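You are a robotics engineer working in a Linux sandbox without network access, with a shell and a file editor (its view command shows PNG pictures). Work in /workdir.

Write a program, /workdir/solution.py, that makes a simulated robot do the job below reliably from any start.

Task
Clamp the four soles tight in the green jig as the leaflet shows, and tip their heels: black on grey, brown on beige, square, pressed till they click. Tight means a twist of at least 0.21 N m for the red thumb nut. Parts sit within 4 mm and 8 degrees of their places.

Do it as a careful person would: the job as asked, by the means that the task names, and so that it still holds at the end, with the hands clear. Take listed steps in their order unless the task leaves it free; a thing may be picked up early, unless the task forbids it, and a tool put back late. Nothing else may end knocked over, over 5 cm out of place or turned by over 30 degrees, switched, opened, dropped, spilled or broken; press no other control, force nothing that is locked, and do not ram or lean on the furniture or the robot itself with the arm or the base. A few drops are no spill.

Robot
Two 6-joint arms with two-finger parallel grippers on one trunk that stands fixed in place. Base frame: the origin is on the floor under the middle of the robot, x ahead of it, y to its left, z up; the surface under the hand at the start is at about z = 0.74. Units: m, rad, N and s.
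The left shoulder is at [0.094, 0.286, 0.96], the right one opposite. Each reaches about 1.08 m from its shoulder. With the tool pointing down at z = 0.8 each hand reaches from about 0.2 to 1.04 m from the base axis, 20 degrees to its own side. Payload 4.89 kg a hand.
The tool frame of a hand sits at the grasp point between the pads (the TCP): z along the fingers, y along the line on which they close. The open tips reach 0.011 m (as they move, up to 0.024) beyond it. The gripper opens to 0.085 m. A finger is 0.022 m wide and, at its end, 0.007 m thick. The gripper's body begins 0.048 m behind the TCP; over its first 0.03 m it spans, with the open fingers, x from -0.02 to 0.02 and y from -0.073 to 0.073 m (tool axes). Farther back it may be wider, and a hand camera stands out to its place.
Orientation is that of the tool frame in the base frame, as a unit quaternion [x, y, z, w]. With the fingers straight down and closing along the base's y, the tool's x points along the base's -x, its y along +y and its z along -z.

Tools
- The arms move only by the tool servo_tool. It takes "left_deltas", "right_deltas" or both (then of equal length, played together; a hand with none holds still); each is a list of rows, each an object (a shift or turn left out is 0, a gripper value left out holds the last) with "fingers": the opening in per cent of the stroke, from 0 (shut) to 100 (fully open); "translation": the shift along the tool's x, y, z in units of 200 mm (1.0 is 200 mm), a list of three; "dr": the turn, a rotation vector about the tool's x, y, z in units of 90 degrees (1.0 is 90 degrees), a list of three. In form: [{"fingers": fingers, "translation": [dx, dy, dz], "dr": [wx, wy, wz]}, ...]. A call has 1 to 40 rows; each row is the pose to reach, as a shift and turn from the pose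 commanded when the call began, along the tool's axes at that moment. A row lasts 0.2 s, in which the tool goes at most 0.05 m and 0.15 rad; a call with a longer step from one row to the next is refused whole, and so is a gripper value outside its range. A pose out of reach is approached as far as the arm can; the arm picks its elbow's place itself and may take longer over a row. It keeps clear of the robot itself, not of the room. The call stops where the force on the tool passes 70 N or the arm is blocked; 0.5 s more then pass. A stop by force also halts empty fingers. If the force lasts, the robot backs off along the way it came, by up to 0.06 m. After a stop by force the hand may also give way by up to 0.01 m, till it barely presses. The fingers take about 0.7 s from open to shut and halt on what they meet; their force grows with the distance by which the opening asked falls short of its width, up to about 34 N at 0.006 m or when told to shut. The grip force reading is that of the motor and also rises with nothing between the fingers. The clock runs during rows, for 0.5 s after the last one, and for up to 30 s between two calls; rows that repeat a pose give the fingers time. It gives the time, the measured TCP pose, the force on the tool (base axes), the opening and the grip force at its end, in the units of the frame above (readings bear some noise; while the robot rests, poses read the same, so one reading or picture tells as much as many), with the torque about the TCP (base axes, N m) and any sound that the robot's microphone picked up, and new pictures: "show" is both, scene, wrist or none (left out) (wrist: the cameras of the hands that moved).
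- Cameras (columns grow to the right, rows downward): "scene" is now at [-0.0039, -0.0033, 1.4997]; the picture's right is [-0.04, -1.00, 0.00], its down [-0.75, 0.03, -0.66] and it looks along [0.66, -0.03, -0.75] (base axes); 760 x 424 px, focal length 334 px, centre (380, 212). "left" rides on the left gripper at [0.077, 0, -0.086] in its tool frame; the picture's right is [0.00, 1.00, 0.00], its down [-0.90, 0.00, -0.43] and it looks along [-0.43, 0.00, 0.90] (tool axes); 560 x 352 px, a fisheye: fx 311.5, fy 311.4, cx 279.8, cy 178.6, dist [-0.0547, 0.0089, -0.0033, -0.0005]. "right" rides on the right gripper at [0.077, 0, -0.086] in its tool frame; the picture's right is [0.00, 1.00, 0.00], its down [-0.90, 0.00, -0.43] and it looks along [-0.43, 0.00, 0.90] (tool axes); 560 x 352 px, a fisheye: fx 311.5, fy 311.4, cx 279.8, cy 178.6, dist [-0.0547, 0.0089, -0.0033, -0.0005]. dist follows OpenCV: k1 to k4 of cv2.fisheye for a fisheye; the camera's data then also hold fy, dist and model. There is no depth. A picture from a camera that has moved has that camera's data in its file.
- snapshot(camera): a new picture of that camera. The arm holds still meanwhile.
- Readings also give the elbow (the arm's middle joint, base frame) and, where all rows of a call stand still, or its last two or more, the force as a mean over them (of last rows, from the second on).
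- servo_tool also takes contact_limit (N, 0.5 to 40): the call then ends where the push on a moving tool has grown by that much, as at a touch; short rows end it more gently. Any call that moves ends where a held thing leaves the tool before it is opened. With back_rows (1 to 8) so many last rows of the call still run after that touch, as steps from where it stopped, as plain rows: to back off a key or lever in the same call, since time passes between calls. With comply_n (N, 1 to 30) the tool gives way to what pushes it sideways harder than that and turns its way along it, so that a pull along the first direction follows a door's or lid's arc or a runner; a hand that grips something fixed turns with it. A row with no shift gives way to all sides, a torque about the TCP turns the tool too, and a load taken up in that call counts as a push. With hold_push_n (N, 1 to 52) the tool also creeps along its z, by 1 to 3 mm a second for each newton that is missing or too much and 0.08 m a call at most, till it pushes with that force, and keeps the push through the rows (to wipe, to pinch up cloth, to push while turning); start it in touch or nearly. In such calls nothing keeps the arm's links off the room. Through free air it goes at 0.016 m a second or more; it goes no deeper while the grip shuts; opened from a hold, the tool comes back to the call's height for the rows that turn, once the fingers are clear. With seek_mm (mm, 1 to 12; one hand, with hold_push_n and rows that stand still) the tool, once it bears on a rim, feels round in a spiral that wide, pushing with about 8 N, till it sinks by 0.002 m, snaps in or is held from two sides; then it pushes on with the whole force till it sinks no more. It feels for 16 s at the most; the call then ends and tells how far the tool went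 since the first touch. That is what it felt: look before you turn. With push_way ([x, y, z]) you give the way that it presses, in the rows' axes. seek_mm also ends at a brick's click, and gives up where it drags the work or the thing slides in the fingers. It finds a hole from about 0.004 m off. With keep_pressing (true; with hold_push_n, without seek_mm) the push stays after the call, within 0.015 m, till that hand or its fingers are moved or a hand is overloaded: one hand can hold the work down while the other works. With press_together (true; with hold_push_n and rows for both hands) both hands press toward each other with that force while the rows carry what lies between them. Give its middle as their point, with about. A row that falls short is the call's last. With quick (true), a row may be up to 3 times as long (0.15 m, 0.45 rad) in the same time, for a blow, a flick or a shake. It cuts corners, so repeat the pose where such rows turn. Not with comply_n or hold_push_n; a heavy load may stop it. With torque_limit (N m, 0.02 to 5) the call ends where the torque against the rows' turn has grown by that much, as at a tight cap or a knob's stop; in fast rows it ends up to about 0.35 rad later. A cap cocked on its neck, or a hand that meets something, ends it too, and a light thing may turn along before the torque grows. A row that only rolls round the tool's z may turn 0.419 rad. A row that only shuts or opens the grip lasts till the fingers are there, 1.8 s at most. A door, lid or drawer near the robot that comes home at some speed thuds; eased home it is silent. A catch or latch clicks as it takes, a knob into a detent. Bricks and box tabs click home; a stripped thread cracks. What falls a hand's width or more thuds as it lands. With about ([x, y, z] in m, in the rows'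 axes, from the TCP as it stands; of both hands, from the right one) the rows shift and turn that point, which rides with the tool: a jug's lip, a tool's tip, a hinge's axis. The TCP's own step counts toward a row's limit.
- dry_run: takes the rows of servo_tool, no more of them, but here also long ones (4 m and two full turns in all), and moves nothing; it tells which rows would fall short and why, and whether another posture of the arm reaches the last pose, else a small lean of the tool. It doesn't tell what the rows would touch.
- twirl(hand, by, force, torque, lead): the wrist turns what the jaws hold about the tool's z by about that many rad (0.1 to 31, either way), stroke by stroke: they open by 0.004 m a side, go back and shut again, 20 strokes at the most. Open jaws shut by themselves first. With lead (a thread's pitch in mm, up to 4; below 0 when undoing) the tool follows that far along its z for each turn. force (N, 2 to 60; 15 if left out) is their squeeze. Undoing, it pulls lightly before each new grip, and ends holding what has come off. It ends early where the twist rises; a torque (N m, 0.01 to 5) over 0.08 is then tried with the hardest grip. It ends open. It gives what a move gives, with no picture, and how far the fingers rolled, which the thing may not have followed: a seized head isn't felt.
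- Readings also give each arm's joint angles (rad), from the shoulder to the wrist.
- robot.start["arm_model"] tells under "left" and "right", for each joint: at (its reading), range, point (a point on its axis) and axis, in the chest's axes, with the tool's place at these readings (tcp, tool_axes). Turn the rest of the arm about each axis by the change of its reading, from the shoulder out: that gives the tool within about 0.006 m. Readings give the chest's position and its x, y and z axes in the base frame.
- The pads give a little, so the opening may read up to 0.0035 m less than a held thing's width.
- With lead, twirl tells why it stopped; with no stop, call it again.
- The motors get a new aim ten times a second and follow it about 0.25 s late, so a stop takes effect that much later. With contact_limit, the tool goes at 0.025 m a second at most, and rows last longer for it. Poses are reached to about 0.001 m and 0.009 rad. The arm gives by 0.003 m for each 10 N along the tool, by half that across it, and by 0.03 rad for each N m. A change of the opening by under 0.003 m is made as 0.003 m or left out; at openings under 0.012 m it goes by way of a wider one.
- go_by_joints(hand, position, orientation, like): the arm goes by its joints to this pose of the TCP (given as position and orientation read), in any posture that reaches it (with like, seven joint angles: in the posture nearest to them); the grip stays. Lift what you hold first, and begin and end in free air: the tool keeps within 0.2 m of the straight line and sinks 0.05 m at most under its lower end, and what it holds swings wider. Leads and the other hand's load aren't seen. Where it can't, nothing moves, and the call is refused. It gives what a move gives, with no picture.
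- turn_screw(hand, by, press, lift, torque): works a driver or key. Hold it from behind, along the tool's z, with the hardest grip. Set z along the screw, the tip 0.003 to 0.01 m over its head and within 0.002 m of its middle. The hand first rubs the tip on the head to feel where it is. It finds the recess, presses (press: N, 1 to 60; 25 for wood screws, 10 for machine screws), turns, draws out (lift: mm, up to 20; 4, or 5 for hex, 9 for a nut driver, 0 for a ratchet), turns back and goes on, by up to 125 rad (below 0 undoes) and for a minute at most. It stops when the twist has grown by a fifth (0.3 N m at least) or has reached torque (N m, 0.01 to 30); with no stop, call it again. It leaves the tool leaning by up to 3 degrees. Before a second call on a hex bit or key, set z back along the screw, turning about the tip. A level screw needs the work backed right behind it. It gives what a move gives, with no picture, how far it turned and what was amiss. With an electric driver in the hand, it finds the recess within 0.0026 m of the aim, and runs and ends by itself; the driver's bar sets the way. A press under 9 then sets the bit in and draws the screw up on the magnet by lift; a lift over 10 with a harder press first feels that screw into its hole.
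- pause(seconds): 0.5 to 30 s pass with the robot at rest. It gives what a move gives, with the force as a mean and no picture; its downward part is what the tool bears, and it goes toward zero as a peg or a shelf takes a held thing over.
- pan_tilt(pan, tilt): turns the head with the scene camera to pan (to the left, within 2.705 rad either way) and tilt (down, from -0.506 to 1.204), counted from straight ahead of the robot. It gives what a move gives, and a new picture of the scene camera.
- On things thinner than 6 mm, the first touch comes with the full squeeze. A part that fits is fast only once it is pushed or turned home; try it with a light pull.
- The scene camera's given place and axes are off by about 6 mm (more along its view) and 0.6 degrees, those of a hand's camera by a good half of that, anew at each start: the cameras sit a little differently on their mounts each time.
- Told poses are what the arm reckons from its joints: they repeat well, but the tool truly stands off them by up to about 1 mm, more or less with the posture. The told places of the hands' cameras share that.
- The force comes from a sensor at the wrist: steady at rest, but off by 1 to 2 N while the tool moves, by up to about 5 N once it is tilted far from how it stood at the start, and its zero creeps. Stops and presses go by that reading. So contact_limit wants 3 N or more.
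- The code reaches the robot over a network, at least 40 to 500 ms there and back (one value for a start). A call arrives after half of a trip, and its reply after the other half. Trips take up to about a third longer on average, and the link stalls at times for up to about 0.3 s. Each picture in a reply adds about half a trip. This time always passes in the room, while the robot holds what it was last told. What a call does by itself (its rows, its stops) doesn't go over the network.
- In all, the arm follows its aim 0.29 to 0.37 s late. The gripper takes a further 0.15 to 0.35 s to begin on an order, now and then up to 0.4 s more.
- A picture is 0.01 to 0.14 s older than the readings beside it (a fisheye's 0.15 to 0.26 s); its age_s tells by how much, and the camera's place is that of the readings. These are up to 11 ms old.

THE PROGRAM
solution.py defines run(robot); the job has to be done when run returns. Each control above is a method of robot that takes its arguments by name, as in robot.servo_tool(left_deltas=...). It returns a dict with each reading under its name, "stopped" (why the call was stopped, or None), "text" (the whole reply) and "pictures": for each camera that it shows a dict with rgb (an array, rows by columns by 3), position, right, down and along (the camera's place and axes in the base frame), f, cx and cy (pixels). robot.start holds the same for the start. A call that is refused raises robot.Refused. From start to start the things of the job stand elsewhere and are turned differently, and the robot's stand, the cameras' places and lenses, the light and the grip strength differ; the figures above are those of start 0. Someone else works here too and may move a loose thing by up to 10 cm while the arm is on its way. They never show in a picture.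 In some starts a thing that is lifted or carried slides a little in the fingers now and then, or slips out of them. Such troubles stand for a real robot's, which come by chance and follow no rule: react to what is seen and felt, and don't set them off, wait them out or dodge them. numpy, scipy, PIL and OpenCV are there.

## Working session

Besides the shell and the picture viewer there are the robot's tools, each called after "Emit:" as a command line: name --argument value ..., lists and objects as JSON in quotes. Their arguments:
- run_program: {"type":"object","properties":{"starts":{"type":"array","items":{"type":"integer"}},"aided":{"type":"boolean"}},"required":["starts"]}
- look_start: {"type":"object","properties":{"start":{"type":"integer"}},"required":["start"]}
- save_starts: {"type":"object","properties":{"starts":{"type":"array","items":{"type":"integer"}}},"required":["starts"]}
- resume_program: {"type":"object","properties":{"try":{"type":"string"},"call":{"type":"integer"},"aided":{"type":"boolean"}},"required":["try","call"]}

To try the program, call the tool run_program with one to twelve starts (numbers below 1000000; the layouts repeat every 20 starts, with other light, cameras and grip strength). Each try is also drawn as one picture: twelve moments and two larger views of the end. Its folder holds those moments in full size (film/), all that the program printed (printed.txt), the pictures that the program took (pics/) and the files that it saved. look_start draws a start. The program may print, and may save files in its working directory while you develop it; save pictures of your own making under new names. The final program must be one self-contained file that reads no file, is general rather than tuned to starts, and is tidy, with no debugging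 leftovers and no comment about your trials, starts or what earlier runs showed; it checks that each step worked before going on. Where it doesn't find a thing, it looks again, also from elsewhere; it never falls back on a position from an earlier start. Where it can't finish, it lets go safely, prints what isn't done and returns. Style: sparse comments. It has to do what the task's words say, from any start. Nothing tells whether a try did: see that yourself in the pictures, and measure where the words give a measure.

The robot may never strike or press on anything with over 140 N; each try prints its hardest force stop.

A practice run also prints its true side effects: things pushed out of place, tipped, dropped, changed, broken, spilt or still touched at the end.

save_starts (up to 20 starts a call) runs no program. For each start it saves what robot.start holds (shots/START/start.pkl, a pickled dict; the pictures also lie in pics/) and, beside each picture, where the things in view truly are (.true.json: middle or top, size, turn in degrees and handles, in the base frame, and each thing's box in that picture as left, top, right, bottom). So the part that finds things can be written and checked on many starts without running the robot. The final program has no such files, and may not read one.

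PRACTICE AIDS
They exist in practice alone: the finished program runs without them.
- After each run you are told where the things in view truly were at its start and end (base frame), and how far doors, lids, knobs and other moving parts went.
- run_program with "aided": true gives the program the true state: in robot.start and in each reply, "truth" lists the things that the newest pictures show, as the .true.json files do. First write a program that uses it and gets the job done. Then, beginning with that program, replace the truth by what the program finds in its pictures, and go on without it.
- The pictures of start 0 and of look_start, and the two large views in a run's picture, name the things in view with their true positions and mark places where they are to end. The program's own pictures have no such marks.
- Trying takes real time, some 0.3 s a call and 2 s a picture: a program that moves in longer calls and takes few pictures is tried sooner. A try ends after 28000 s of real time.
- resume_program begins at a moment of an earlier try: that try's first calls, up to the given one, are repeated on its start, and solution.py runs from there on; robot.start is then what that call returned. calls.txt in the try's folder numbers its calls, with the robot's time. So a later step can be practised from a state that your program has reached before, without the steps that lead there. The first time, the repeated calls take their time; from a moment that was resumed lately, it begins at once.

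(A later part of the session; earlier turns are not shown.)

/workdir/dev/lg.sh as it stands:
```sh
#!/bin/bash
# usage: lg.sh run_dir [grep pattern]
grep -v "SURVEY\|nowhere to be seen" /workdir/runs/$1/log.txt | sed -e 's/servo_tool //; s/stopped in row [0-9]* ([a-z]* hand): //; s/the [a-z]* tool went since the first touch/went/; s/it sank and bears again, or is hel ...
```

Emit:
run_program --starts '[200,203]' --aided true

```text
start 200: the program ran to its end; ended at 1332 s after 355 calls; force stops 0; side effects: none; picture: runs/023_start200/film.png
truly, at the start (base frame, m): left grey sandal sole middle [0.618, 0.263, 0.763], turned -178.0 degrees; right grey sandal sole middle [0.618, -0.263, 0.763], turned 179.0 degrees; left beige sandal sole middle [0.618, 0.369, 0.763], turned 179.0 degrees; right beige sandal sole middle [0.561, -0.402, 0.763], turned 180.0 degrees; clamp bar middle [0.792, 0.123, 0.747], turned 90.0 degrees; red thumb nut middle [0.814, 0.35, 0.749], turned -23.0 degrees; red thumb nut middle [0.628, 0.453, 0.749], turned 167.0 degrees; black peg tip middle [0.806, -0.231, 0.748], turned 64.0 degrees; black peg tip middle [0.862, -0.427, 0.748], turned -114.0 degrees; brown peg tip middle [0.904, -0.268, 0.748], turned -102.0 degrees; brown peg tip middle [0.571, -0.046, 0.76], turned 11.0 degrees; guide pillar middle [0.765, 0.525, 0.792], turned -90.0 degrees; water coupling middle [0.645, 0.525, 0.772], turned 90.0 degrees; copper sprue bush middle [0.7, 0.525, 0.762], turned -90.0 degrees; drilled holder middle [0.705, 0.525, 0.753], turned -90.0 degrees; cavity block middle [0.65, 0.602, 0.766], turned 90.0 degrees
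truly, at the end (base frame, m): left grey sandal sole middle [0.619, 0.144, 0.775], turned -180.0 degrees; right grey sandal sole middle [0.618, 0.046, 0.775], turned 180.0 degrees; left beige sandal sole middle [0.619, -0.046, 0.775], turned 180.0 degrees; right beige sandal sole middle [0.618, -0.144, 0.775], turned -180.0 degrees; clamp bar middle [0.658, -0.001, 0.773], turned 90.0 degrees; red thumb nut middle [0.658, 0.095, 0.789], turned -45.0 degrees; red thumb nut middle [0.658, -0.095, 0.789], turned 124.0 degrees; black peg tip middle [0.725, 0.143, 0.795], turned 90.0 degrees; black peg tip middle [0.724, 0.047, 0.794], turned -89.0 degrees; brown peg tip middle [0.725, -0.048, 0.794], turned 0.0 degrees; cavity block middle [0.55, 0.602, 0.766], turned -90.0 degrees; brass thumb nut middle [0.53, 0.69, 0.749], turned 90.0 degrees; seat core middle [0.55, 0.525, 0.748], turned -90.0 degrees; core pin middle [0.53, 0.765, 0.758], turned -90.0 degrees; water coupling middle [0.645, 0.525, 0.772], turned 90.0 degrees; cavity block middle [0.65, 0.602, 0.766], turned 90.0 degrees
Trying to set a black tip on the left grey sole: the black tip wasn't caught.
Trying to set a brown tip on the right beige sole: the brown tip slipped out.
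Trying to set a brown tip on the right beige sole: the brown tip can't be got at.
Trying to set a brown tip on the right beige sole: the brown tip can't be got at.
Trying to set a brown tip on the right beige sole: the brown tip can't be got at.
Trying to set a brown tip on the right beige sole: the brown tip can't be got at.
Trying to set a brown tip on the right beige sole: the brown tip can't be got at.
Trying to set a brown tip on the right beige sole: the brown tip can't be got at.
Trying to set a brown tip on the right beige sole: the brown tip can't be got at.
Trying to set a brown tip on the right beige sole: the brown tip can't be got at.
Trying to set a brown tip on the right beige sole: the brown tip can't be got at.
Trying to set a brown tip on the right beige sole: the brown tip can't be got at.
Trying to set a brown tip on the right beige sole: the brown tip can't be got at.
Not done: set a brown tip on the right beige sole.

start 203: the program ran to its end; ended at 588 s after 162 calls; force stops 0; side effects: none; picture: runs/023_start203/film.png
truly, at the start (base frame, m): left grey sandal sole middle [0.631, 0.213, 0.763], turned -180.0 degrees; right grey sandal sole middle [0.641, -0.312, 0.763], turned 180.0 degrees; left beige sandal sole middle [0.639, 0.343, 0.763], turned 172.0 degrees; right beige sandal sole middle [0.569, -0.444, 0.763], turned 175.0 degrees; clamp bar middle [0.791, -0.04, 0.747], turned -89.0 degrees; red thumb nut middle [0.952, 0.238, 0.749], turned 81.0 degrees; red thumb nut middle [0.829, 0.229, 0.749], turned 104.0 degrees; black peg tip middle [0.602, -0.157, 0.76], turned 102.0 degrees; black peg tip middle [0.869, -0.347, 0.748], turned 81.0 degrees; brown peg tip middle [0.772, -0.398, 0.748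], turned 6.0 degrees; brown peg tip middle [0.887, -0.459, 0.748], turned 27.0 degrees; tip holder middle [0.805, -0.365, 0.753], turned -90.0 degrees; water coupling middle [0.645, 0.475, 0.772], turned 90.0 degrees; seat core middle [0.55, 0.475, 0.748], turned -90.0 degrees
truly, at the end (base frame, m): left grey sandal sole middle [0.618, 0.094, 0.775], turned -180.0 degrees; right grey sandal sole middle [0.619, -0.004, 0.775], turned -180.0 degrees; left beige sandal sole middle [0.617, -0.096, 0.775], turned -180.0 degrees; right beige sandal sole middle [0.619, -0.194, 0.775], turned -180.0 degrees; clamp bar middle [0.658, -0.05, 0.773], turned -90.0 degrees; red thumb nut middle [0.952, 0.238, 0.749], turned 81.0 degrees; red thumb nut middle [0.829, 0.229, 0.749], turned 104.0 degrees; black peg tip middle [0.357, 0.0, 0.748], turned 90.0 degrees; black peg tip middle [0.869, -0.347, 0.748], turned 81.0 degrees; brown peg tip middle [0.772, -0.398, 0.748], turned 6.0 degrees; brown peg tip middle [0.887, -0.459, 0.748], turned 27.0 degrees; cavity block middle [0.55, 0.552, 0.766], turned -90.0 degrees; brass thumb nut middle [0.53, 0.64, 0.749], turned 90.0 degrees; core pin middle [0.53, 0.715, 0.758], turned -90.0 degrees; seat core middle [0.55, 0.475, 0.748], turned -90.0 degrees; cavity block middle [0.65, 0.552, 0.766], turned 90.0 degrees
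Trying to put the left beige sole in its place: the fingers met something above the left beige sole.
Trying to put the red nut in its place: a place is out of reach.
Trying to put the red nut in its place: a place is out of reach.
Trying to put the red nut in its place: a place is out of reach.
Trying to put the red nut in its place: a place is out of reach.
Trying to put the red nut in its place: a place is out of reach.
Trying to put the red nut in its place: a place is out of reach.
Trying to put the red nut in its place: a place is out of reach.
Trying to put the red nut in its place: a place is out of reach.
Trying to put the red nut in its place: a place is out of reach.
Trying to put the red nut in its place: a place is out of reach.
Trying to put the red nut in its place: a place is out of reach.
Trying to put the red nut in its place: a place is out of reach.
Not done: put the red nut in its place; tighten a red nut; set a black tip on the left grey sole; set a black tip on the right grey sole; set a brown tip on the left beige sole; set a brown tip on the right beige sole.
```

```bash
cd /workdir && dev/lg.sh 023_start200 | awk -F'[][ ]' '$2>100' | grep -v "be got at" | cut -c1-170 | awk '!s[$0]++' | head -100
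```

```text
[104 324s] held w 0.0366 off [-0.8 -0.1 2.]
[110 334s] hover off [-0.3 -0.2 26.3] w 0.0363 TRUE err [0.1 0. 0.2] yaw -0.0 tilt 0
[111 338s] {'cl': 5} right [0.6461 -0.1445 0.7805] F [-2.9, -0.4, 6.6] w 0.0363 touch
[116 348s] saw right beige sole q0.97 [0.6181 -0.1427 0.7516] yaw 0 tilt 0.2 moved 0.3 seat [-0.1 -0.1 -0.4] 0.2 TRUE err [0.1 0.1 -0.4] yaw 0.3 tilt 0
[116 348s] PUT clamp bar [0.7913 0.1227 0.7464] cpu 37
[119 363s] saw clamp bar q0.98 [0.7911 0.1229 0.7464] yaw 90 tilt 0.1 moved 0.2 TRUE err [-0.9 -0.1 -0.6] yaw -0.4 tilt 0
[119 363s] take left [0.7911 0.1229 0.7655] [1.56 -0. -0.] 0.031 -> [0.6565 0.0002 0.7921] [1.57 -0. -0.] 0.036 True
[125 374s] held w 0.0241 off [0.4 0.4 -0.5]
[130 382s] hover off [0.1 -0. 36.] w 0.0241 TRUE err [-0.4 0.1 -0.] yaw 0.2 tilt 0
[131 386s] {'cl': 5} left [0.6569 0.0005 0.8028] F [0.7, -0.6, -1.4] w 0.0241 touch
[132 390s] {'push': 10, 'seek_mm': 3} left [0.6571 0.001 0.7936] F [-0.2, 0.7, -1.8] w 0.0241 went: [0.0001, 0.0007, -0.0089]|sank
[133 391s] {'cl': 5} left [0.6572 0.001 0.7936] F [-0.5, 0.7, -0.8] w 0.0241 touch
[138 401s] saw clamp bar q0.99 [0.6573 -0.0005 0.7724] yaw 90 tilt 0.1 moved 2.6 seat [-0.7 -0.8 -0.6] -0.0 TRUE err [-0.7 0.5 -0.6] yaw -0.0 tilt 0
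[138 401s] PUT red nut [0.8128 0.3496 0.7522] cpu 39
[140 409s] saw red nut q0.88 [0.8127 0.35 0.7526] yaw 33 tilt 0.0 moved 0.6 TRUE err [-1.3 0. 0.3] yaw -0.0 tilt 0
[140 409s] take left [0.8127 0.35 0.7679] [0. 0. 0.] 0.044 -> [0.6566 0.0952 0.8151] [-0.05 0. -0.] 0.044 True
[147 421s] held w 0.0296 off [0.3 0.3 -0.1]
[150 428s] hover off [0.1 -0.4 15.] w 0.0296 TRUE err [-0.4 -0.2 -0.5] yaw 0.0 tilt 0
[151 433s] {'cl': 4} left [0.6574 0.0951 0.815] F [-0.5, 0.6, 0.8] w 0.0296 touch
[155 442s] saw red nut q0.92 [0.6576 0.0951 0.7995] yaw 31 tilt 0.0 moved 0.6 seat [1. -0. 6.7] 1.4 TRUE err [-0.4 0.1 -0.8] yaw -0.0 tilt 0
[155 442s] PUT red nut [0.6266 0.4521 0.7626] cpu 41
[157 452s] saw red nut q0.70 [0.6278 0.4532 0.7526] yaw 148 tilt 0.0 moved 10.1 TRUE err [-0.2 0.2 0.3] yaw -0.0 tilt 0
[157 452s] take left [0.6278 0.4532 0.7679] [0.52 0. 0.] 0.044 -> [0.6565 -0.0948 0.8151] [0.04 0. 0.] 0.044 True
[163 464s] held w 0.0292 off [-0.1 -0.4 -0.3]
[169 479s] hover off [0.2 -0.2 14.3] w 0.0292 TRUE err [-0.4 -0.1 -0.2] yaw -0.0 tilt 0
[170 482s] {'cl': 4} left [0.6573 -0.0948 0.8215] F [1.2, 0.6, -1.1] w 0.0292 touch
[171 488s] {'push': 10, 'seek_mm': 3} left [0.6576 -0.0948 0.8148] F [0.6, 0.1, 1.2] w 0.0289 went: [0.0002, -0.0001, -0.0001]|sank
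[172 490s] {'cl': 4} left [0.6576 -0.0948 0.8148] F [0.7, -0.2, 0.9] w 0.0289 touch
[176 499s] saw red nut q0.92 [0.6573 -0.0945 0.8003] yaw 126 tilt 0.0 moved 0.8 seat [0.8 0.4 7.5] 6.1 TRUE err [-0.7 0.5 0.] yaw 0.0 tilt 0
[176 499s] PUT red nut [0.6573 -0.0945 0.8003] cpu 42
[179 514s] saw red nut q0.91 [0.6582 -0.0948 0.7994] yaw 146 tilt 0.0 moved 1.4 seat [1.3 0.4 6.6] -4.3 TRUE err [0.2 0.2 -0.9] yaw 0.0 tilt 0
[179 514s] TIGHTEN red nut [0.6576 0.0951 0.7995] cpu 43
[184 570s] twirl {'hand': 'left', 'by': 12, 'force': 15, 'torque': 0.3, 'lead': 1.25} left [0.658 0.0953 0.8167] F [0.0, -0.2, 0.3] w 0.0448 fingers rolled: 12.008|stroke
[186 622s] twirl {'hand': 'left', 'by': 12, 'force': 15, 'torque': 0.3, 'lead': 1.25} left [0.6578 0.0948 0.8155] F [-0.3, 0.4, -0.2] w 0.0448 fingers rolled: 12.008|stro
[190 676s] twirl {'hand': 'left', 'by': 12, 'force': 15, 'torque': 0.3, 'lead': 1.25} left [0.6579 0.0968 0.8151] F [-0.5, -0.3, 0.6] w 0.0444 fingers rolled: 12.008|stro
[194 705s] twirl {'hand': 'left', 'by': 12, 'force': 15, 'torque': 0.3, 'lead': 1.25} left [0.6579 0.0952 0.8144] F [-0.4, -0.3, 0.2] w 0.044 fingers rolled: 1.606|stroke
[198 714s] saw red nut q0.90 [0.6576 0.095 0.7918] yaw 28 tilt 0.0 moved 7.7 seat [1. -0.2 -1.] -1.9 TRUE err [-0.4 0. -0.5] yaw -0.0 tilt 0
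[198 714s] TIGHTEN red nut [0.6582 -0.0948 0.7994] cpu 44
[206 784s] twirl {'hand': 'right', 'by': 12, 'force': 15, 'torque': 0.3, 'lead': 1.25} right [0.6583 -0.0952 0.8153] F [0.3, 0.5, -0.9] w 0.044 fingers rolled: 12.008|str
[210 831s] twirl {'hand': 'right', 'by': 12, 'force': 15, 'torque': 0.3, 'lead': 1.25} right [0.6581 -0.0953 0.8121] F [0.3, -0.3, -1.1] w 0.044 fingers rolled: 12.008|st
[212 884s] twirl {'hand': 'right', 'by': 12, 'force': 15, 'torque': 0.3, 'lead': 1.25} right [0.6584 -0.0952 0.8097] F [0.4, 0.4, -0.6] w 0.044 fingers rolled: 12.008|str
[215 911s] twirl {'hand': 'right', 'by': 12, 'force': 15, 'torque': 0.3, 'lead': 1.25} right [0.658 -0.0956 0.8099] F [0.3, 0.5, -1.4] w 0.044 fingers rolled: 1.745|strok
[220 920s] saw red nut q0.91 [0.658 -0.0949 0.7913] yaw 143 tilt 0.0 moved 8.1 seat [1. 0.2 -1.5] -7.2 TRUE err [-0. 0.1 -1.] yaw 0.0 tilt 0
[220 920s] TIGHTEN red nut [0.6576 0.095 0.7918] cpu 44
[228 952s] twirl {'hand': 'left', 'by': 12, 'force': 15, 'torque': 0.3, 'lead': 1.25} left [0.6567 0.096 0.8097] F [-0.1, -0.1, 0.5] w 0.0451 fingers rolled: 0.489|stroke
[232 961s] saw red nut q0.93 [0.6574 0.0951 0.7918] yaw 28 tilt 0.0 moved 0.2 seat [0.8 -0. -1.] -2.1 TRUE err [-0.6 0.1 -0.5] yaw -0.0 tilt 0
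[232 961s] TIGHTEN red nut [0.658 -0.0949 0.7913] cpu 45
[242 994s] twirl {'hand': 'right', 'by': 12, 'force': 15, 'torque': 0.3, 'lead': 1.25} right [0.6578 -0.095 0.8093] F [0.3, -0.2, -1.4] w 0.0451 fingers rolled: 0.122|str
[246 1002s] saw red nut q0.89 [0.6581 -0.0947 0.7915] yaw 155 tilt 0.0 moved 0.4 seat [1.2 0.4 -1.3] 5.3 TRUE err [0.1 0.3 -0.8] yaw -0.0 tilt 0
[246 1002s] PUT black tip [0.806 -0.2317 0.7532] cpu 46
[248 1011s] saw left grey sole q0.94 [0.619 0.1433 0.7518] yaw -0 tilt 0.2 moved 0.6 seat [0.8 1. -0.2] -0.2 TRUE err [0. 0.5 -0.2] yaw -0.1 tilt 0
[250 1019s] saw black tip q0.69 [0.8064 -0.2312 0.7541] yaw -26 tilt 0.0 moved 1.1 TRUE err [0.4 -0.2 0.1] yaw 0.4 tilt 0
[250 1019s] take right [0.8064 -0.2312 0.7775] [-0.45 0. 0.] 0.028 -> [0.7244 0.143 0.8292] [-0. 0. -0.] 0.028 True
[257 1032s] !! Trying to set a black tip on the left grey sole: the black tip wasn't caught.
[257 1032s] PUT black tip [0.8064 -0.2312 0.7541] cpu 49
[260 1045s] saw left grey sole q0.98 [0.6189 0.1432 0.7517] yaw -0 tilt 0.1 moved 0.2 seat [0.7 0.9 -0.3] -0.2 TRUE err [-0.1 0.4 -0.3] yaw -0.2 tilt 0
[262 1052s] saw black tip q0.76 [0.8062 -0.233 0.7541] yaw -25 tilt 0.0 moved 1.8 TRUE err [0.2 0. 0.1] yaw 0.6 tilt 0
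[262 1052s] take right [0.8062 -0.233 0.7775] [-0.44 0. 0.] 0.028 -> [0.7244 0.143 0.8289] [-0. 0. -0.] 0.028 True
[265 1060s] held w 0.0181 off [-0.3 -0.2 0.1]
[268 1068s] hover off [-0.2 -0.1 14.5] w 0.0181 TRUE err [0.1 -0.2 -0.9] yaw -0.2 tilt 1
[269 1071s] {'cl': 3} right [0.7243 0.1431 0.8332] F [-0.1, -0.5, -1.0] w 0.0181 touch
[270 1081s] {'push': 10, 'seek_mm': 3} right [0.724 0.1441 0.828] F [0.2, -0.1, 0.0] w 0.0181 went: [-0.0003, 0.0011, -0.0037]|sank
[271 1083s] {'cl': 3} right [0.724 0.1441 0.828] F [0.8, -0.1, -0.5] w 0.0181 touch
[275 1091s] saw black tip q0.84 [0.7247 0.1439 0.8042] yaw 0 tilt 0.0 moved 0.6 seat [0.3 0.9 4.1] 0.5 TRUE err [0.7 -0.1 -0.8] yaw 0.3 tilt 2
[275 1091s] PRESS black tip [0.7247 0.1439 0.8042] cpu 52
[282 1110s] {'cl': 3} left [0.7246 0.1439 0.8305] F [0.7, -0.7, 0.9] w 0.0 touch
[283 1112s] {'push': 20} left [0.7246 0.1439 0.8261] F [-3.4, 0.4, 14.5] w 0.0 heard: snap
[286 1120s] saw black tip q0.68 [0.7238 0.1435 0.8015] yaw 90 tilt 0.0 moved 2.9 seat [-0.3 0.2 1.4] 0.0 TRUE err [-1.2 0.5 0.5] yaw -0.2 tilt 0
[286 1120s] PUT black tip [0.8618 -0.4273 0.7534] cpu 52
[289 1135s] saw right grey sole q0.99 [0.6189 0.047 0.7516] yaw 1 tilt 0.2 moved 0.3 seat [0.7 -0.3 -0.4] 0.5 TRUE err [-0.1 -0.2 -0.4] yaw 0.5 tilt 0
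[291 1143s] saw black tip q0.81 [0.8622 -0.4271 0.7541] yaw -24 tilt 0.0 moved 0.9 TRUE err [0.2 -0.1 0.1] yaw 0.1 tilt 0
[291 1143s] take right [0.8622 -0.4271 0.773] [-0.42 0. -0.] 0.028 -> [0.7244 0.0477 0.8243] [0.01 0. 0.] 0.028 True
[295 1151s] held w 0.0181 off [-0.8 -0.5 -0.3]
[299 1161s] hover off [0.5 0.4 14.2] w 0.0181 TRUE err [1. 0.1 -0.4] yaw 0.5 tilt 0
[300 1165s] {'cl': 3} right [0.7244 0.0484 0.828] F [0.5, 0.2, -0.4] w 0.0181 touch
[301 1176s] {'push': 10, 'seek_mm': 3} right [0.7222 0.0456 0.8242] F [0.6, 0.5, 0.0] w 0.0181 went: [-0.0023, -0.0026, -0.003]|sank
[302 1178s] {'cl': 3} right [0.7222 0.0459 0.8241] F [0.4, 0.4, -0.2] w 0.0181 touch
[306 1186s] saw black tip q0.77 [0.7232 0.0464 0.8045] yaw 1 tilt 0.0 moved 1.0 seat [-1.3 -1.4 4.6] 0.8 TRUE err [0.2 0.4 -1.5] yaw 0.3 tilt 2
[306 1186s] PRESS black tip [0.7232 0.0464 0.8045] cpu 54
[312 1197s] {'cl': 3} right [0.7234 0.0469 0.8319] F [0.1, -0.5, 0.1] w 0.0 touch
[313 1200s] {'push': 20} right [0.7236 0.0474 0.8306] F [-4.8, -0.7, 19.6] w 0.0 
[314 1203s] {'push': 30} right [0.7239 0.0469 0.826] F [-4.4, -2.6, 28.7] w 0.0 heard: snap
[317 1210s] saw black tip q0.73 [0.7238 0.0467 0.7997] yaw 0 tilt 0.0 moved 4.9 seat [-0.7 -1. -0.2] -0.2 TRUE err [-0.2 -0.3 -0.3] yaw -0.7 tilt 0
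[317 1210s] PUT brown tip [0.356 0.0009 0.7542] cpu 55
[319 1217s] saw left beige sole q0.93 [0.6184 -0.0471 0.7521] yaw -0 tilt 0.3 moved 0.4 seat [0.2 0.5 0.1] -0.4 TRUE err [-0.6 0.1 0.1] yaw -0.4 tilt 0
[321 1224s] saw brown tip q0.87 [0.3558 0.0012 0.7541] yaw 0 tilt 0.0 moved 0.3 TRUE err [-0.2 0.2 0.1] yaw 0.1 tilt 0
[321 1224s] take right [0.3558 0.0012 0.773] [0. -0. 0.] 0.028 -> [0.7239 -0.0475 0.8249] [-0.01 0. -0.] 0.028 True
[325 1232s] held w 0.0181 off [-0.5 0. -0.3]
[328 1240s] hover off [-0.2 -0.4 14.5] w 0.0181 TRUE err [-0.2 0.1 -0.5] yaw -0.3 tilt 0
[329 1244s] {'cl': 3} right [0.7237 -0.048 0.8278] F [0.1, -0.3, -0.1] w 0.0181 touch
[333 1252s] saw brown tip q0.79 [0.7244 -0.0478 0.8083] yaw -0 tilt 0.0 moved 1.0 seat [0.5 -0.2 7.7] 0.1 TRUE err [0.4 0.2 -1.7] yaw -0.2 tilt 0
[333 1252s] PRESS brown tip [0.7244 -0.0478 0.8083] cpu 56
[336 1260s] {'cl': 3} right [0.7245 -0.0481 0.8352] F [-0.1, 0.0, -0.5] w 0.0 touch
[337 1262s] {'push': 20} right [0.7248 -0.0475 0.8262] F [-5.9, -3.4, 20.8] w 0.0 heard: snap
[340 1270s] saw brown tip q0.78 [0.7244 -0.0474 0.8002] yaw -0 tilt 0.0 moved 8.0 seat [0.5 0.2 -0.3] 0.3 TRUE err [-0.6 0.6 0.2] yaw -0.1 tilt 0
[340 1270s] PUT brown tip [0.9037 -0.2679 0.7538] cpu 57
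[342 1277s] saw right beige sole q0.91 [0.6182 -0.1427 0.7521] yaw 0 tilt 0.2 moved 0.5 seat [-0. 0. 0.1] 0.2 TRUE err [0.2 0.1 0.1] yaw 0.2 tilt 0
[344 1289s] saw brown tip q0.72 [0.9039 -0.2678 0.7541] yaw -12 tilt 0.0 moved 0.3 TRUE err [-0.1 0.2 0.1] yaw 0.3 tilt 0
[344 1289s] take right [0.9039 -0.2678 0.773] [1.37 0. 0.] 0.028 -> [0.7237 -0.1425 0.8249] [0. 0. 0.] 0.028 True
[347 1296s] held w 0.0181 off [0.8 0.2 -0.4]
```

```bash
cd /workdir && dev/lg.sh 023_start203 "hover\|take\|!!\|nut\|push\|cl'" | head -32 | cut -c1-170
```

```text
[24 125s] take right [0.6019 -0.1571 0.785] [0.18 0. 0.] 0.028 -> [0.3567 -0. 0.7734] [0. 0. 0.] 0.028 False
[30 138s] hover off [-0.2 -0.1 11.6] w 0.018 TRUE err [-0.5 -0.2 0.1] yaw 0.2 tilt 0
[31 142s] {'cl': 3} right [0.3567 0.0002 0.7732] F [0.5, -0.2, 0.9] w 0.018 touch
[36 158s] take left [0.6605 0.2136 0.7667] [0.01 -0. -0.] 0.078 -> [0.6471 0.0942 0.7786] [0. -0. -0.] 0.06 True
[48 180s] hover off [0.2 -0.4 25.7] w 0.0347 TRUE err [0.3 0.4 0.7] yaw 0.5 tilt 1
[49 185s] {'cl': 5} left [0.6478 0.0939 0.7806] F [0.0, 0.4, 2.3] w 0.0343 touch
[57 208s] take right [0.6692 -0.3121 0.7666] [-0.01 -0. -0.] 0.078 -> [0.6467 -0.004 0.7786] [0. -0. 0.] 0.06 True
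[69 234s] hover off [-0.4 -0.1 26.2] w 0.036 TRUE err [-1.8 0.3 0.3] yaw -0.2 tilt 0
[70 238s] {'cl': 5} right [0.6458 -0.0043 0.7799] F [0.1, -0.4, 1.1] w 0.036 touch
[78 262s] take left [0.6684 0.3394 0.7668] [-0.13 0. 0.] 0.078 -> [0.6473 -0.0958 0.7786] [0. 0. 0.] 0.06 True
[80 268s] {'cl': 5} left [0.6689 0.3395 0.7724] F [0.1, 0.2, 1.1] w 0.0785 touch
[80 268s] !! Trying to put the left beige sole in its place: the fingers met something above the left beige sole.
[88 298s] take left [0.7262 0.3173 0.7668] [-0.12 0. -0.] 0.078 -> [0.6475 -0.0958 0.7786] [0. -0.01 -0.] 0.06 True
[96 320s] hover off [0.2 0.1 26.2] w 0.0357 TRUE err [-1.4 -0.3 0.1] yaw 0.2 tilt 0
[97 324s] {'cl': 5} left [0.6473 -0.096 0.7837] F [-2.1, 0.3, -2.2] w 0.0357 touch
[98 329s] {'push': 10, 'seek_mm': 3} left [0.6457 -0.0941 0.7803] F [0.6, 0.9, 1.5] w 0.0357 went: [-0.0017, 0.0019, 0.0001]|sank
[99 331s] {'cl': 5} left [0.6458 -0.0944 0.7803] F [0.6, 0.0, 1.0] w 0.0357 touch
[107 355s] take right [0.5971 -0.4467 0.7668] [-0.09 0. 0.] 0.078 -> [0.6468 -0.194 0.7786] [0. -0. 0.] 0.06 True
[115 372s] hover off [0.6 0.3 26.] w 0.0357 TRUE err [-1.5 0.6 -0.1] yaw 0.1 tilt 0
[116 376s] {'cl': 5} right [0.6462 -0.1937 0.7809] F [0.5, 0.1, 0.7] w 0.0357 touch
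[123 395s] take right [0.7905 -0.0397 0.7655] [-1.55 0. 0.] 0.031 -> [0.6564 -0.0499 0.7921] [-1.57 0. -0.] 0.036 True
[131 412s] hover off [0.3 -0. 35.9] w 0.0241 TRUE err [-0.3 -0. -1.1] yaw 0.1 tilt 0
[132 417s] {'cl': 5} right [0.6569 -0.05 0.7918] F [0.1, -0.8, -1.8] w 0.0241 touch
[136 427s] PUT red nut [0.9525 0.2379 0.7513] cpu 40
[139 446s] saw red nut q0.92 [0.9517 0.2383 0.7526] yaw 31 tilt 0.0 moved 1.6 TRUE err [-0.3 0.3 0.3] yaw 0.0 tilt 0
[139 446s] take left [0.9487 0.24 0.7703] [-0.52 0.45 0.] 0.044 -> [0.6535 0.0452 0.8175] [-0.02 0.45 0.] 0.044 True
[139 446s] !! Trying to put the red nut in its place: a place is out of reach.
[139 446s] PUT red nut [0.9517 0.2383 0.7526] cpu 47
[141 457s] saw red nut q0.86 [0.9515 0.2383 0.7526] yaw 33 tilt 0.0 moved 0.2 TRUE err [-0.5 0.3 0.3] yaw 0.0 tilt 0
[141 457s] take left [0.9486 0.24 0.7703] [-0.52 0.45 0.] 0.044 -> [0.6535 0.0453 0.8175] [-0.05 0.45 0.] 0.044 True
[141 457s] !! Trying to put the red nut in its place: a place is out of reach.
[141 457s] PUT red nut [0.9515 0.2383 0.7526] cpu 54
```

```bash
cd /workdir && wc -l src/*.py && cat src/a_base.py src/a_models.py
```

```text
  129 src/a_base.py
  222 src/a_models.py
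  109 src/b_view.py
  104 src/c_fit.py
   93 src/c_search.py
  153 src/d_arm.py
   63 src/e_terrain.py
  223 src/f_bench.py
  101 src/g_hands.py
  252 src/h_job.py
 1449 total
"""Clamp four soles in the green jig and tip their heels, as the leaflet shows."""
import collections
import functools
import itertools
import math

import cv2
import numpy as np
from scipy.optimize import least_squares
from scipy.spatial.transform import Rotation

TABLE = 0.74
UP = np.array([0.0, 0.0, 1.0])
FULL_OPENING = 0.085


class Trouble(Exception):
    """A step went wrong; it is looked at afresh and tried again."""


# ---------------------------------------------------------------- geometry

def turned(vector):
    return cv2.Rodrigues(np.asarray(vector, float))[0]


def turn_of(matrix):
    return Rotation.from_matrix(matrix[:3, :3]).as_rotvec()


def rigid(turn, place):
    pose = np.eye(4)
    pose[:3, :3], pose[:3, 3] = turn, place
    return pose


def placed(place, yaw=0.0, pitch=0.0, roll=0.0):
    return rigid(turned([0, 0, yaw]) @ turned([0, pitch, 0]) @ turned([roll, 0, 0]), place)


def shifted(pose, by):
    return rigid(pose[:3, :3], pose[:3, 3] + by)


def inverse(pose):
    return rigid(pose[:3, :3].T, -pose[:3, :3].T @ pose[:3, 3])


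def apply(pose, points):
    return np.asarray(points, float) @ pose[:3, :3].T + pose[:3, 3]


def heading(pose):
    return math.atan2(pose[1, 0], pose[0, 0])


def tilt(pose):
    return math.acos(np.clip(pose[2, 2], -1, 1))


def wrapped(angle, period=2 * math.pi):
    return (angle + period / 2) % period - period / 2


def apart(a, b):
    return math.hypot(a[0] - b[0], a[1] - b[1])


def box(x, y, z):
    return np.array(list(itertools.product(x, y, z)), float)


def circle(centre, radius, count=16):
    angles = np.arange(count) * 2 * math.pi / count
    return centre + radius * np.stack([np.cos(angles), np.sin(angles), 0 * angles], 1)


def cylinder(x, y, radius, z, count=16):
    return np.vstack([circle(np.array([x, y, level]), radius, count) for level in z])


def skin(corners, spacing):
    """Points on the faces of the box round these corners."""
    ticks = [np.linspace(low, high, math.ceil((high - low) / spacing) + 1)
             for low, high in zip(corners.min(0), corners.max(0))]
    points = np.stack(np.meshgrid(*ticks), -1).reshape(-1, 3)
    return points[((points == corners.min(0)) | (points == corners.max(0))).any(1)]


def overlap(solids, others):
    """Whether two sets of solids share ground, seen from above."""
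    hulls = [[cv2.convexHull(np.float32(solid[:, :2] * 1000)) for solid in group] for group in (solids, others)]
    return any(cv2.intersectConvexConvex(*pair)[0] > 1 for pair in itertools.product(*hulls))


DOWN = placed([0, 0, 0], pitch=math.pi)


def tool_pose(place, yaw=0.0, pitch=0.0, roll=0.0):
    """Fingers down; at yaw 0 the camera is on the robot's side, and a positive pitch lowers it."""
    return placed(place, yaw, -pitch, roll) @ DOWN


def tool_angles(pose):
    return Rotation.from_matrix((pose @ DOWN)[:3, :3]).as_euler("ZYX") * [1, -1, 1]


def finger_reach(opening):
    """How far the finger ends stand beyond the grasp point."""
    return math.sqrt(0.05749 ** 2 - (opening / 2 - 0.0055) ** 2) - 0.033


def finger_solids(opening):
    inner, end = opening / 2, finger_reach(opening)
    finger = [box((-0.011, 0.011), (inner, inner + 0.007), (end - 0.007, end)),
              box((-0.011, 0.011), (inner, inner + 0.012), (end - 0.04, end - 0.007)),
              box((-0.016, 0.016), (inner, inner + 0.032), (end - 0.062, end - 0.04)),
              box((-0.02, 0.02), (0.04, 0.06), (-0.095, end - 0.062)),
              box((-0.012, 0.012), (0.06, 0.073), (-0.095, end - 0.08))]
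    return finger + [solid * [1, -1, 1] for solid in finger] + [box((-0.02, 0.02), (-0.045, 0.045), (-0.1, -0.048))]


@functools.lru_cache(maxsize=64)
def hand_points(opening):
    """Points all over the hand, its wrist and its camera, in the tool's frame."""
    solids = finger_solids(opening) + [box((-0.057, -0.036), (-0.018, 0.018), (-0.122, -0.082)),
                                       box((0.04, 0.099), (-0.02, 0.02), (-0.12, -0.08))]
    wrist = cylinder(0, 0, 0.04, np.arange(-0.29, -0.095, 0.01), 24)
    return np.vstack([wrist] + [skin(solid, min(0.01, max(0.003, np.ptp(solid, axis=0).min() / 3))) for solid in solids])


# ---------------------------------------------------------------- the kit
# The jig's frame lies on its plate between the studs, x toward the heels.

PLATE = box((-0.172, 0.103), (-0.19, 0.19), (-0.012, 0))
JIG_TOP = TABLE + 0.012
SLOTS = (0.1425, 0.0475, -0.0475, -0.1425)
STUDS = (0.095, -0.095)
JIG_SOLIDS = ([PLATE, box((-0.171, -0.142), (-0.185, 0.185), (0, 0.011))]
              + [cylinder(x, slot + y, 0.004, (0, 0.011))
                 for slot in SLOTS for x, y in ((0.058, 0.03), (0.058, -0.03), (0.092, 0))]
              + [cylinder(0, y, radius, (0, top)) for y in STUDS for radius, top in ((0.009, 0.012), (0.004, 0.042))])
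JIG_MARKS = ([(cylinder(0.0618, slot, 0.023, [0], 32), "tan") for slot in SLOTS]
             + [(cylinder(-0.109, slot, 0.017, [0], 32), colour) for slot, colour in zip(SLOTS, ("white", "yellow") * 2)])
RING = np.array([0.1056, 0, 0.0457])
LABEL = np.array([-0.0702, 0, 0.016])
SOLE_WIDTHS = ((-0.121, 0.021), (-0.09, 0.033), (-0.07, 0.039), (-0.045, 0.043), (-0.02, 0.041), (0.0, 0.033),
               (0.025, 0.023), (0.05, 0.022), (0.09, 0.025), (0.11, 0.021), (0.125, 0.009))


class Thing:
    """A loose thing.

    solids: what to keep clear of. marks: outlines and colours that a top view shows, sought at these yaws and levels.
    parts: what is fitted to the pictures, the pose giving by about the leeway; a true fit has at least this support.
    frame: the jig's pose as the arm that last saw the thing reckons it. seen: measured closely and left alone since.
    """
    cell, yaws, levels = 0.004, [0.0], [TABLE]
    leeway, support = (0.002, 0.002, 0.002, 0.0, 0.0, 0.1), 0.6

    def __init__(self, name):
        self.name, self.pose, self.frame = name, None, None
        self.seen = self.fast = False

    @property
    def place(self):
        return self.pose[:3, 3]

    def standing(self):
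        return [] if self.pose is None else [apply(self.pose, solid) for solid in self.solids]

    def belongs(self, in_jig):
        return True

    def parts_at(self, pose):
        return self.parts

    def guesses(self, pose):
        return [(pose, self.leeway)]


class Part(Thing):
    """A thing that goes to a seat in the jig, in any of its turns, and rests up to `proud` above it till made fast.

    The pads close on the point, their ends one of the depths below it; held, it reads between the widths.
    """
    point, rolls, distance, partings = np.zeros(3), [0.0], 0.14, None
    turns, proud, slant = [0.0], 0.0, 0.025
    touch, pace = 5, 0.002

    def __init__(self, name, seat=None):
        super().__init__(name)
        self.seat = seat

    def off_seat(self, pose=None):
        return inverse(self.frame @ self.seat) @ (self.pose if pose is None else pose)

    def over_seat(self, pose):
        return self.frame is not None and self.seat is not None and math.hypot(*self.off_seat(pose)[:2, 3]) < 0.006

    def sits(self):
        """Whether it is believed to be in its seat."""
        if self.pose is None or not self.over_seat(self.pose):
            return False
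        off = self.off_seat()
        square = min(abs(wrapped(heading(off) - turn)) for turn in self.turns) < 0.09
        return square and tilt(off) < self.slant and math.hypot(*off[:2, 3]) < 0.003 and -0.004 < off[2, 3] < self.proud + 0.003

    def upright(self):
        return tilt(self.pose) < 0.3

    def grip_axes(self):
        return [self.pose[:3, 1], -self.pose[:3, 1]]

    def leans(self):
        return 0.0, 0.15, -0.15, 0.3, -0.3, 0.45

    def ways_down(self, hold):
        """Pitch and roll of the tool for setting it down, each with a cost."""
        return [(-lean_of(hold), 0.0, 0.0)]


def lean_of(hold):
    """How far a held thing is tipped about the closing line while the fingers point down."""
    return math.atan2(hold[0, 2], -hold[2, 2])


class Sole(Part):
    """Its frame lies under its middle, x toward the heel."""
    yaws, levels = np.radians(np.arange(0, 360, 4)), [TABLE + 0.004, JIG_TOP + 0.01]
    leeway, support = (0.002, 0.002, 0.002, 0.003, 0.015, 0.03), 0.7
    solids = [np.vstack([box([x], (-width, width), (0, 0.016)) for x, width in SOLE_WIDTHS[first:last]])
              for first, last in ((0, 6), (5, 7), (6, 11))]
    solids += [cylinder(0.1, 0, 0.023, (0, 0.026)), box((0.097, 0.114), (-0.0085, 0.0085), (0, RING[2]))]
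    room = [box((-0.14, 0.02), (-0.052, 0.052), [0]), box((0.005, 0.053), (-0.06, 0.06), [0]), box((0, 0.143), (-0.035, 0.035), [0])]
    depths, openings, partings, width, widths = (0.0045, 0.002, -0.001), (0.078, 0.068), (0.06,), 0.036, (0.028, 0.056)

    def __init__(self, hand, colour, slot):
        super().__init__(f"{hand} {colour} sole", placed([-0.0387, slot, 0]))
        self.point = np.array([0.029, 0.0016 if hand == "left" else -0.0016, 0.008])
        label = circle(LABEL, 0.017, 32), "white" if hand == "left" else "yellow"
        self.parts = [label, (circle(RING, 0.00535), "steel")]
        rim = [(x, side * width, 0.016) for side in (1, -1) for x, width in SOLE_WIDTHS[:9][::side]]
        self.marks = [(np.array(rim), colour), label]

    def guesses(self, pose):
        level = placed(pose[:3, 3], heading(pose))
        return [(pose, self.leeway)] + [(level @ placed(LABEL, yaw, pitch) @ placed(-LABEL), self.leeway)
                                        for pitch in (0, -0.06, 0.06) for yaw in np.radians([0, 3, -3, 6, -6])]


class Bar(Part):
    yaws, levels = np.radians(np.arange(0, 180, 2)), [TABLE + 0.01, JIG_TOP + 0.025]
    leeway, support = (0.002, 0.002, 0.002, 0.003, 0.03, 0.05), 0.62
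    solids = [box((-0.175, 0.175), (-0.012, 0.012), (-0.007, 0.007))]
    room = [box((-0.18, 0.18), (-0.016, 0.016), [0]), box((-0.02, 0.02), (-0.034, 0.034), [0])]
    marks = [(solids[0][1::2], "steel")]
    parts = marks + [(cylinder(x, 0, 0.0045, [0.0062]), "hole") for x in STUDS]
    depths, rolls, turns = (0.005, 0.002, -0.001), (0.0, 0.12, -0.12), (0.0, math.pi)
    openings, width, widths = (0.036, 0.031), 0.024, (0.01, 0.027)

    def __init__(self):
        super().__init__("clamp bar", placed([0, 0, 0.021], math.pi / 2))

    def parts_at(self, pose):
        return self.marks if self.over_seat(pose) else self.parts

    def guesses(self, pose):
        if self.over_seat(pose):
            return [(pose, (0.0, *self.leeway[1:]))]
        return [(pose @ placed([x, 0, 0]), self.leeway) for x in (0, 0.005, -0.005, 0.01, -0.01, 0.015, -0.015)]


class Small(Part):
    """A flat head on a stem, which may topple and lie at one of the rests; its frame lies in the middle of the head."""
    cell, distance, slant, pace = 0.002, 0.075, 0.25, 0.001
    room = [box((-0.04, 0.04), (-0.04, 0.04), [0])]

    def guesses(self, pose):
        yaw = heading(pose) if tilt(pose) < 0.3 else 0.0
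        return [(placed(pose[:3, 3], yaw + more), (0.002, 0.002, 0.002, 0.0, 0.0, 0.3)) for more in self.yaws]

    def grip_axes(self):
        axes = [side * self.pose[:3, axis] for axis in (0, 1) for side in (1, -1)]
        return [axis for axis in axes if abs(axis[2]) < 0.72]

    def leans(self):
        return super().leans() + (() if self.upright() else (-0.5, -0.65, -0.8, -0.95, -1.1))

    def ways_down(self, hold):
        rests = [side * rest for rest in self.rests for side in (1, -1) if rest < tilt(self.pose) - 0.2]
        return [(wrapped(rest - lean_of(hold)), 0.0, 3 * abs(rest)) for rest in [0.0] + rests]


class Nut(Small):
    levels, stem, rests = TABLE + np.array([0.0128, 0.035, 0.057]), 0.0126, [math.pi / 2]
    solids = [cylinder(0, 0, 0.015, (-0.006, 0.0062), 24), cylinder(0, 0, 0.009, (-0.0128, 0))]
    parts = marks = [(cylinder(0, 0, 0.0148, (-0.0052, 0.0062), 32), "red")]
    depths, openings, width, widths = (0.0085, 0.006, 0.004), (0.044, 0.037), 0.029, (0.026, 0.032)
    turns, proud, touch = np.radians(np.arange(0, 360, 30)), 0.007, 4

    def __init__(self, stud):
        super().__init__("red nut", placed([0, stud, 0.0408]))
        self.twists = 0

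    def grip_axes(self):
        across = np.cross(UP, self.pose[:3, 2])
        if np.linalg.norm(across) < 0.3:
            return list(circle(np.zeros(3), 1, 12))
        return [side * across / np.linalg.norm(across) for side in (1, -1)]


class Tip(Small):
    yaws, levels = np.radians([0, 30, 60]), TABLE + np.array([0.004, 0.015, 0.027, 0.04])
    support, stem, rests = 0.55, 0.0141, [1.01, math.pi / 2]
    solids = [box((-0.009, 0.009), (-0.009, 0.009), (-0.0025, 0.0025)), cylinder(0, 0, 0.0015, (-0.0145, 0), 8)]
    depths, openings, width, widths = (0.0055, 0.004, 0.0025, 0.001), (0.028, 0.023), 0.018, (0.0155, 0.02)
    turns, proud, touch = np.radians([0, 90, 180, 270]), 0.0055, 3

    def __init__(self, colour):
        super().__init__(f"{colour} tip")
        head = np.vstack([box((-x, x), (-y, y), (-0.001, 0.0022)) for x, y in ((0.0087, 0.0077), (0.0077, 0.0087))])
        self.parts = self.marks = [(head, colour)]


class Holder(Thing):
    yaws = np.radians(np.arange(0, 180, 5))
    support = 0.5
    solids = [box((-0.08, 0.08), (-0.02, 0.02), (0, 0.012))]
    solids += [cylinder(x, 0, 0.0054, (0, 0.026)) for x in (-0.054, -0.018, 0.018, 0.054)]
    marks = [(solids[0], "beige")]
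    parts = marks + [(socket[16:], "steel") for socket in solids[1:]]


class Leaflet(Thing):
    """It stands behind the jig, so far to the side; its frame lies in the middle of its front foot."""
    yaws = np.radians(np.arange(-30, 31, 2))
    leeway, support = (0.003, 0.0, 0.0, 0.0, 0.0, 0.03), 0.3
    solids = [box((0.193 * part, 0.2), (-0.21, 0.21), (0, 0.265 * (part + 0.0125))) for part in np.arange(0, 1, 0.0125)]
    marks = [(box((0, 0.04), (-0.21, 0.21), [0.002]), "steel")]
    parts = [(np.vstack([box([0], (-0.21, 0.21), [0]), box([0.03], (-0.21, 0.21), [0.041])]), "steel")]

    def __init__(self, name, aside):
        super().__init__(name)
        self.aside = aside

    def belongs(self, in_jig):
        return in_jig[0, 3] > 0.148 and self.aside[0] <= abs(in_jig[1, 3]) < self.aside[1]

    def guesses(self, pose):
        return [(pose @ placed([x, 0, 0]), self.leeway) for x in (0, 0.007, -0.007)]
```

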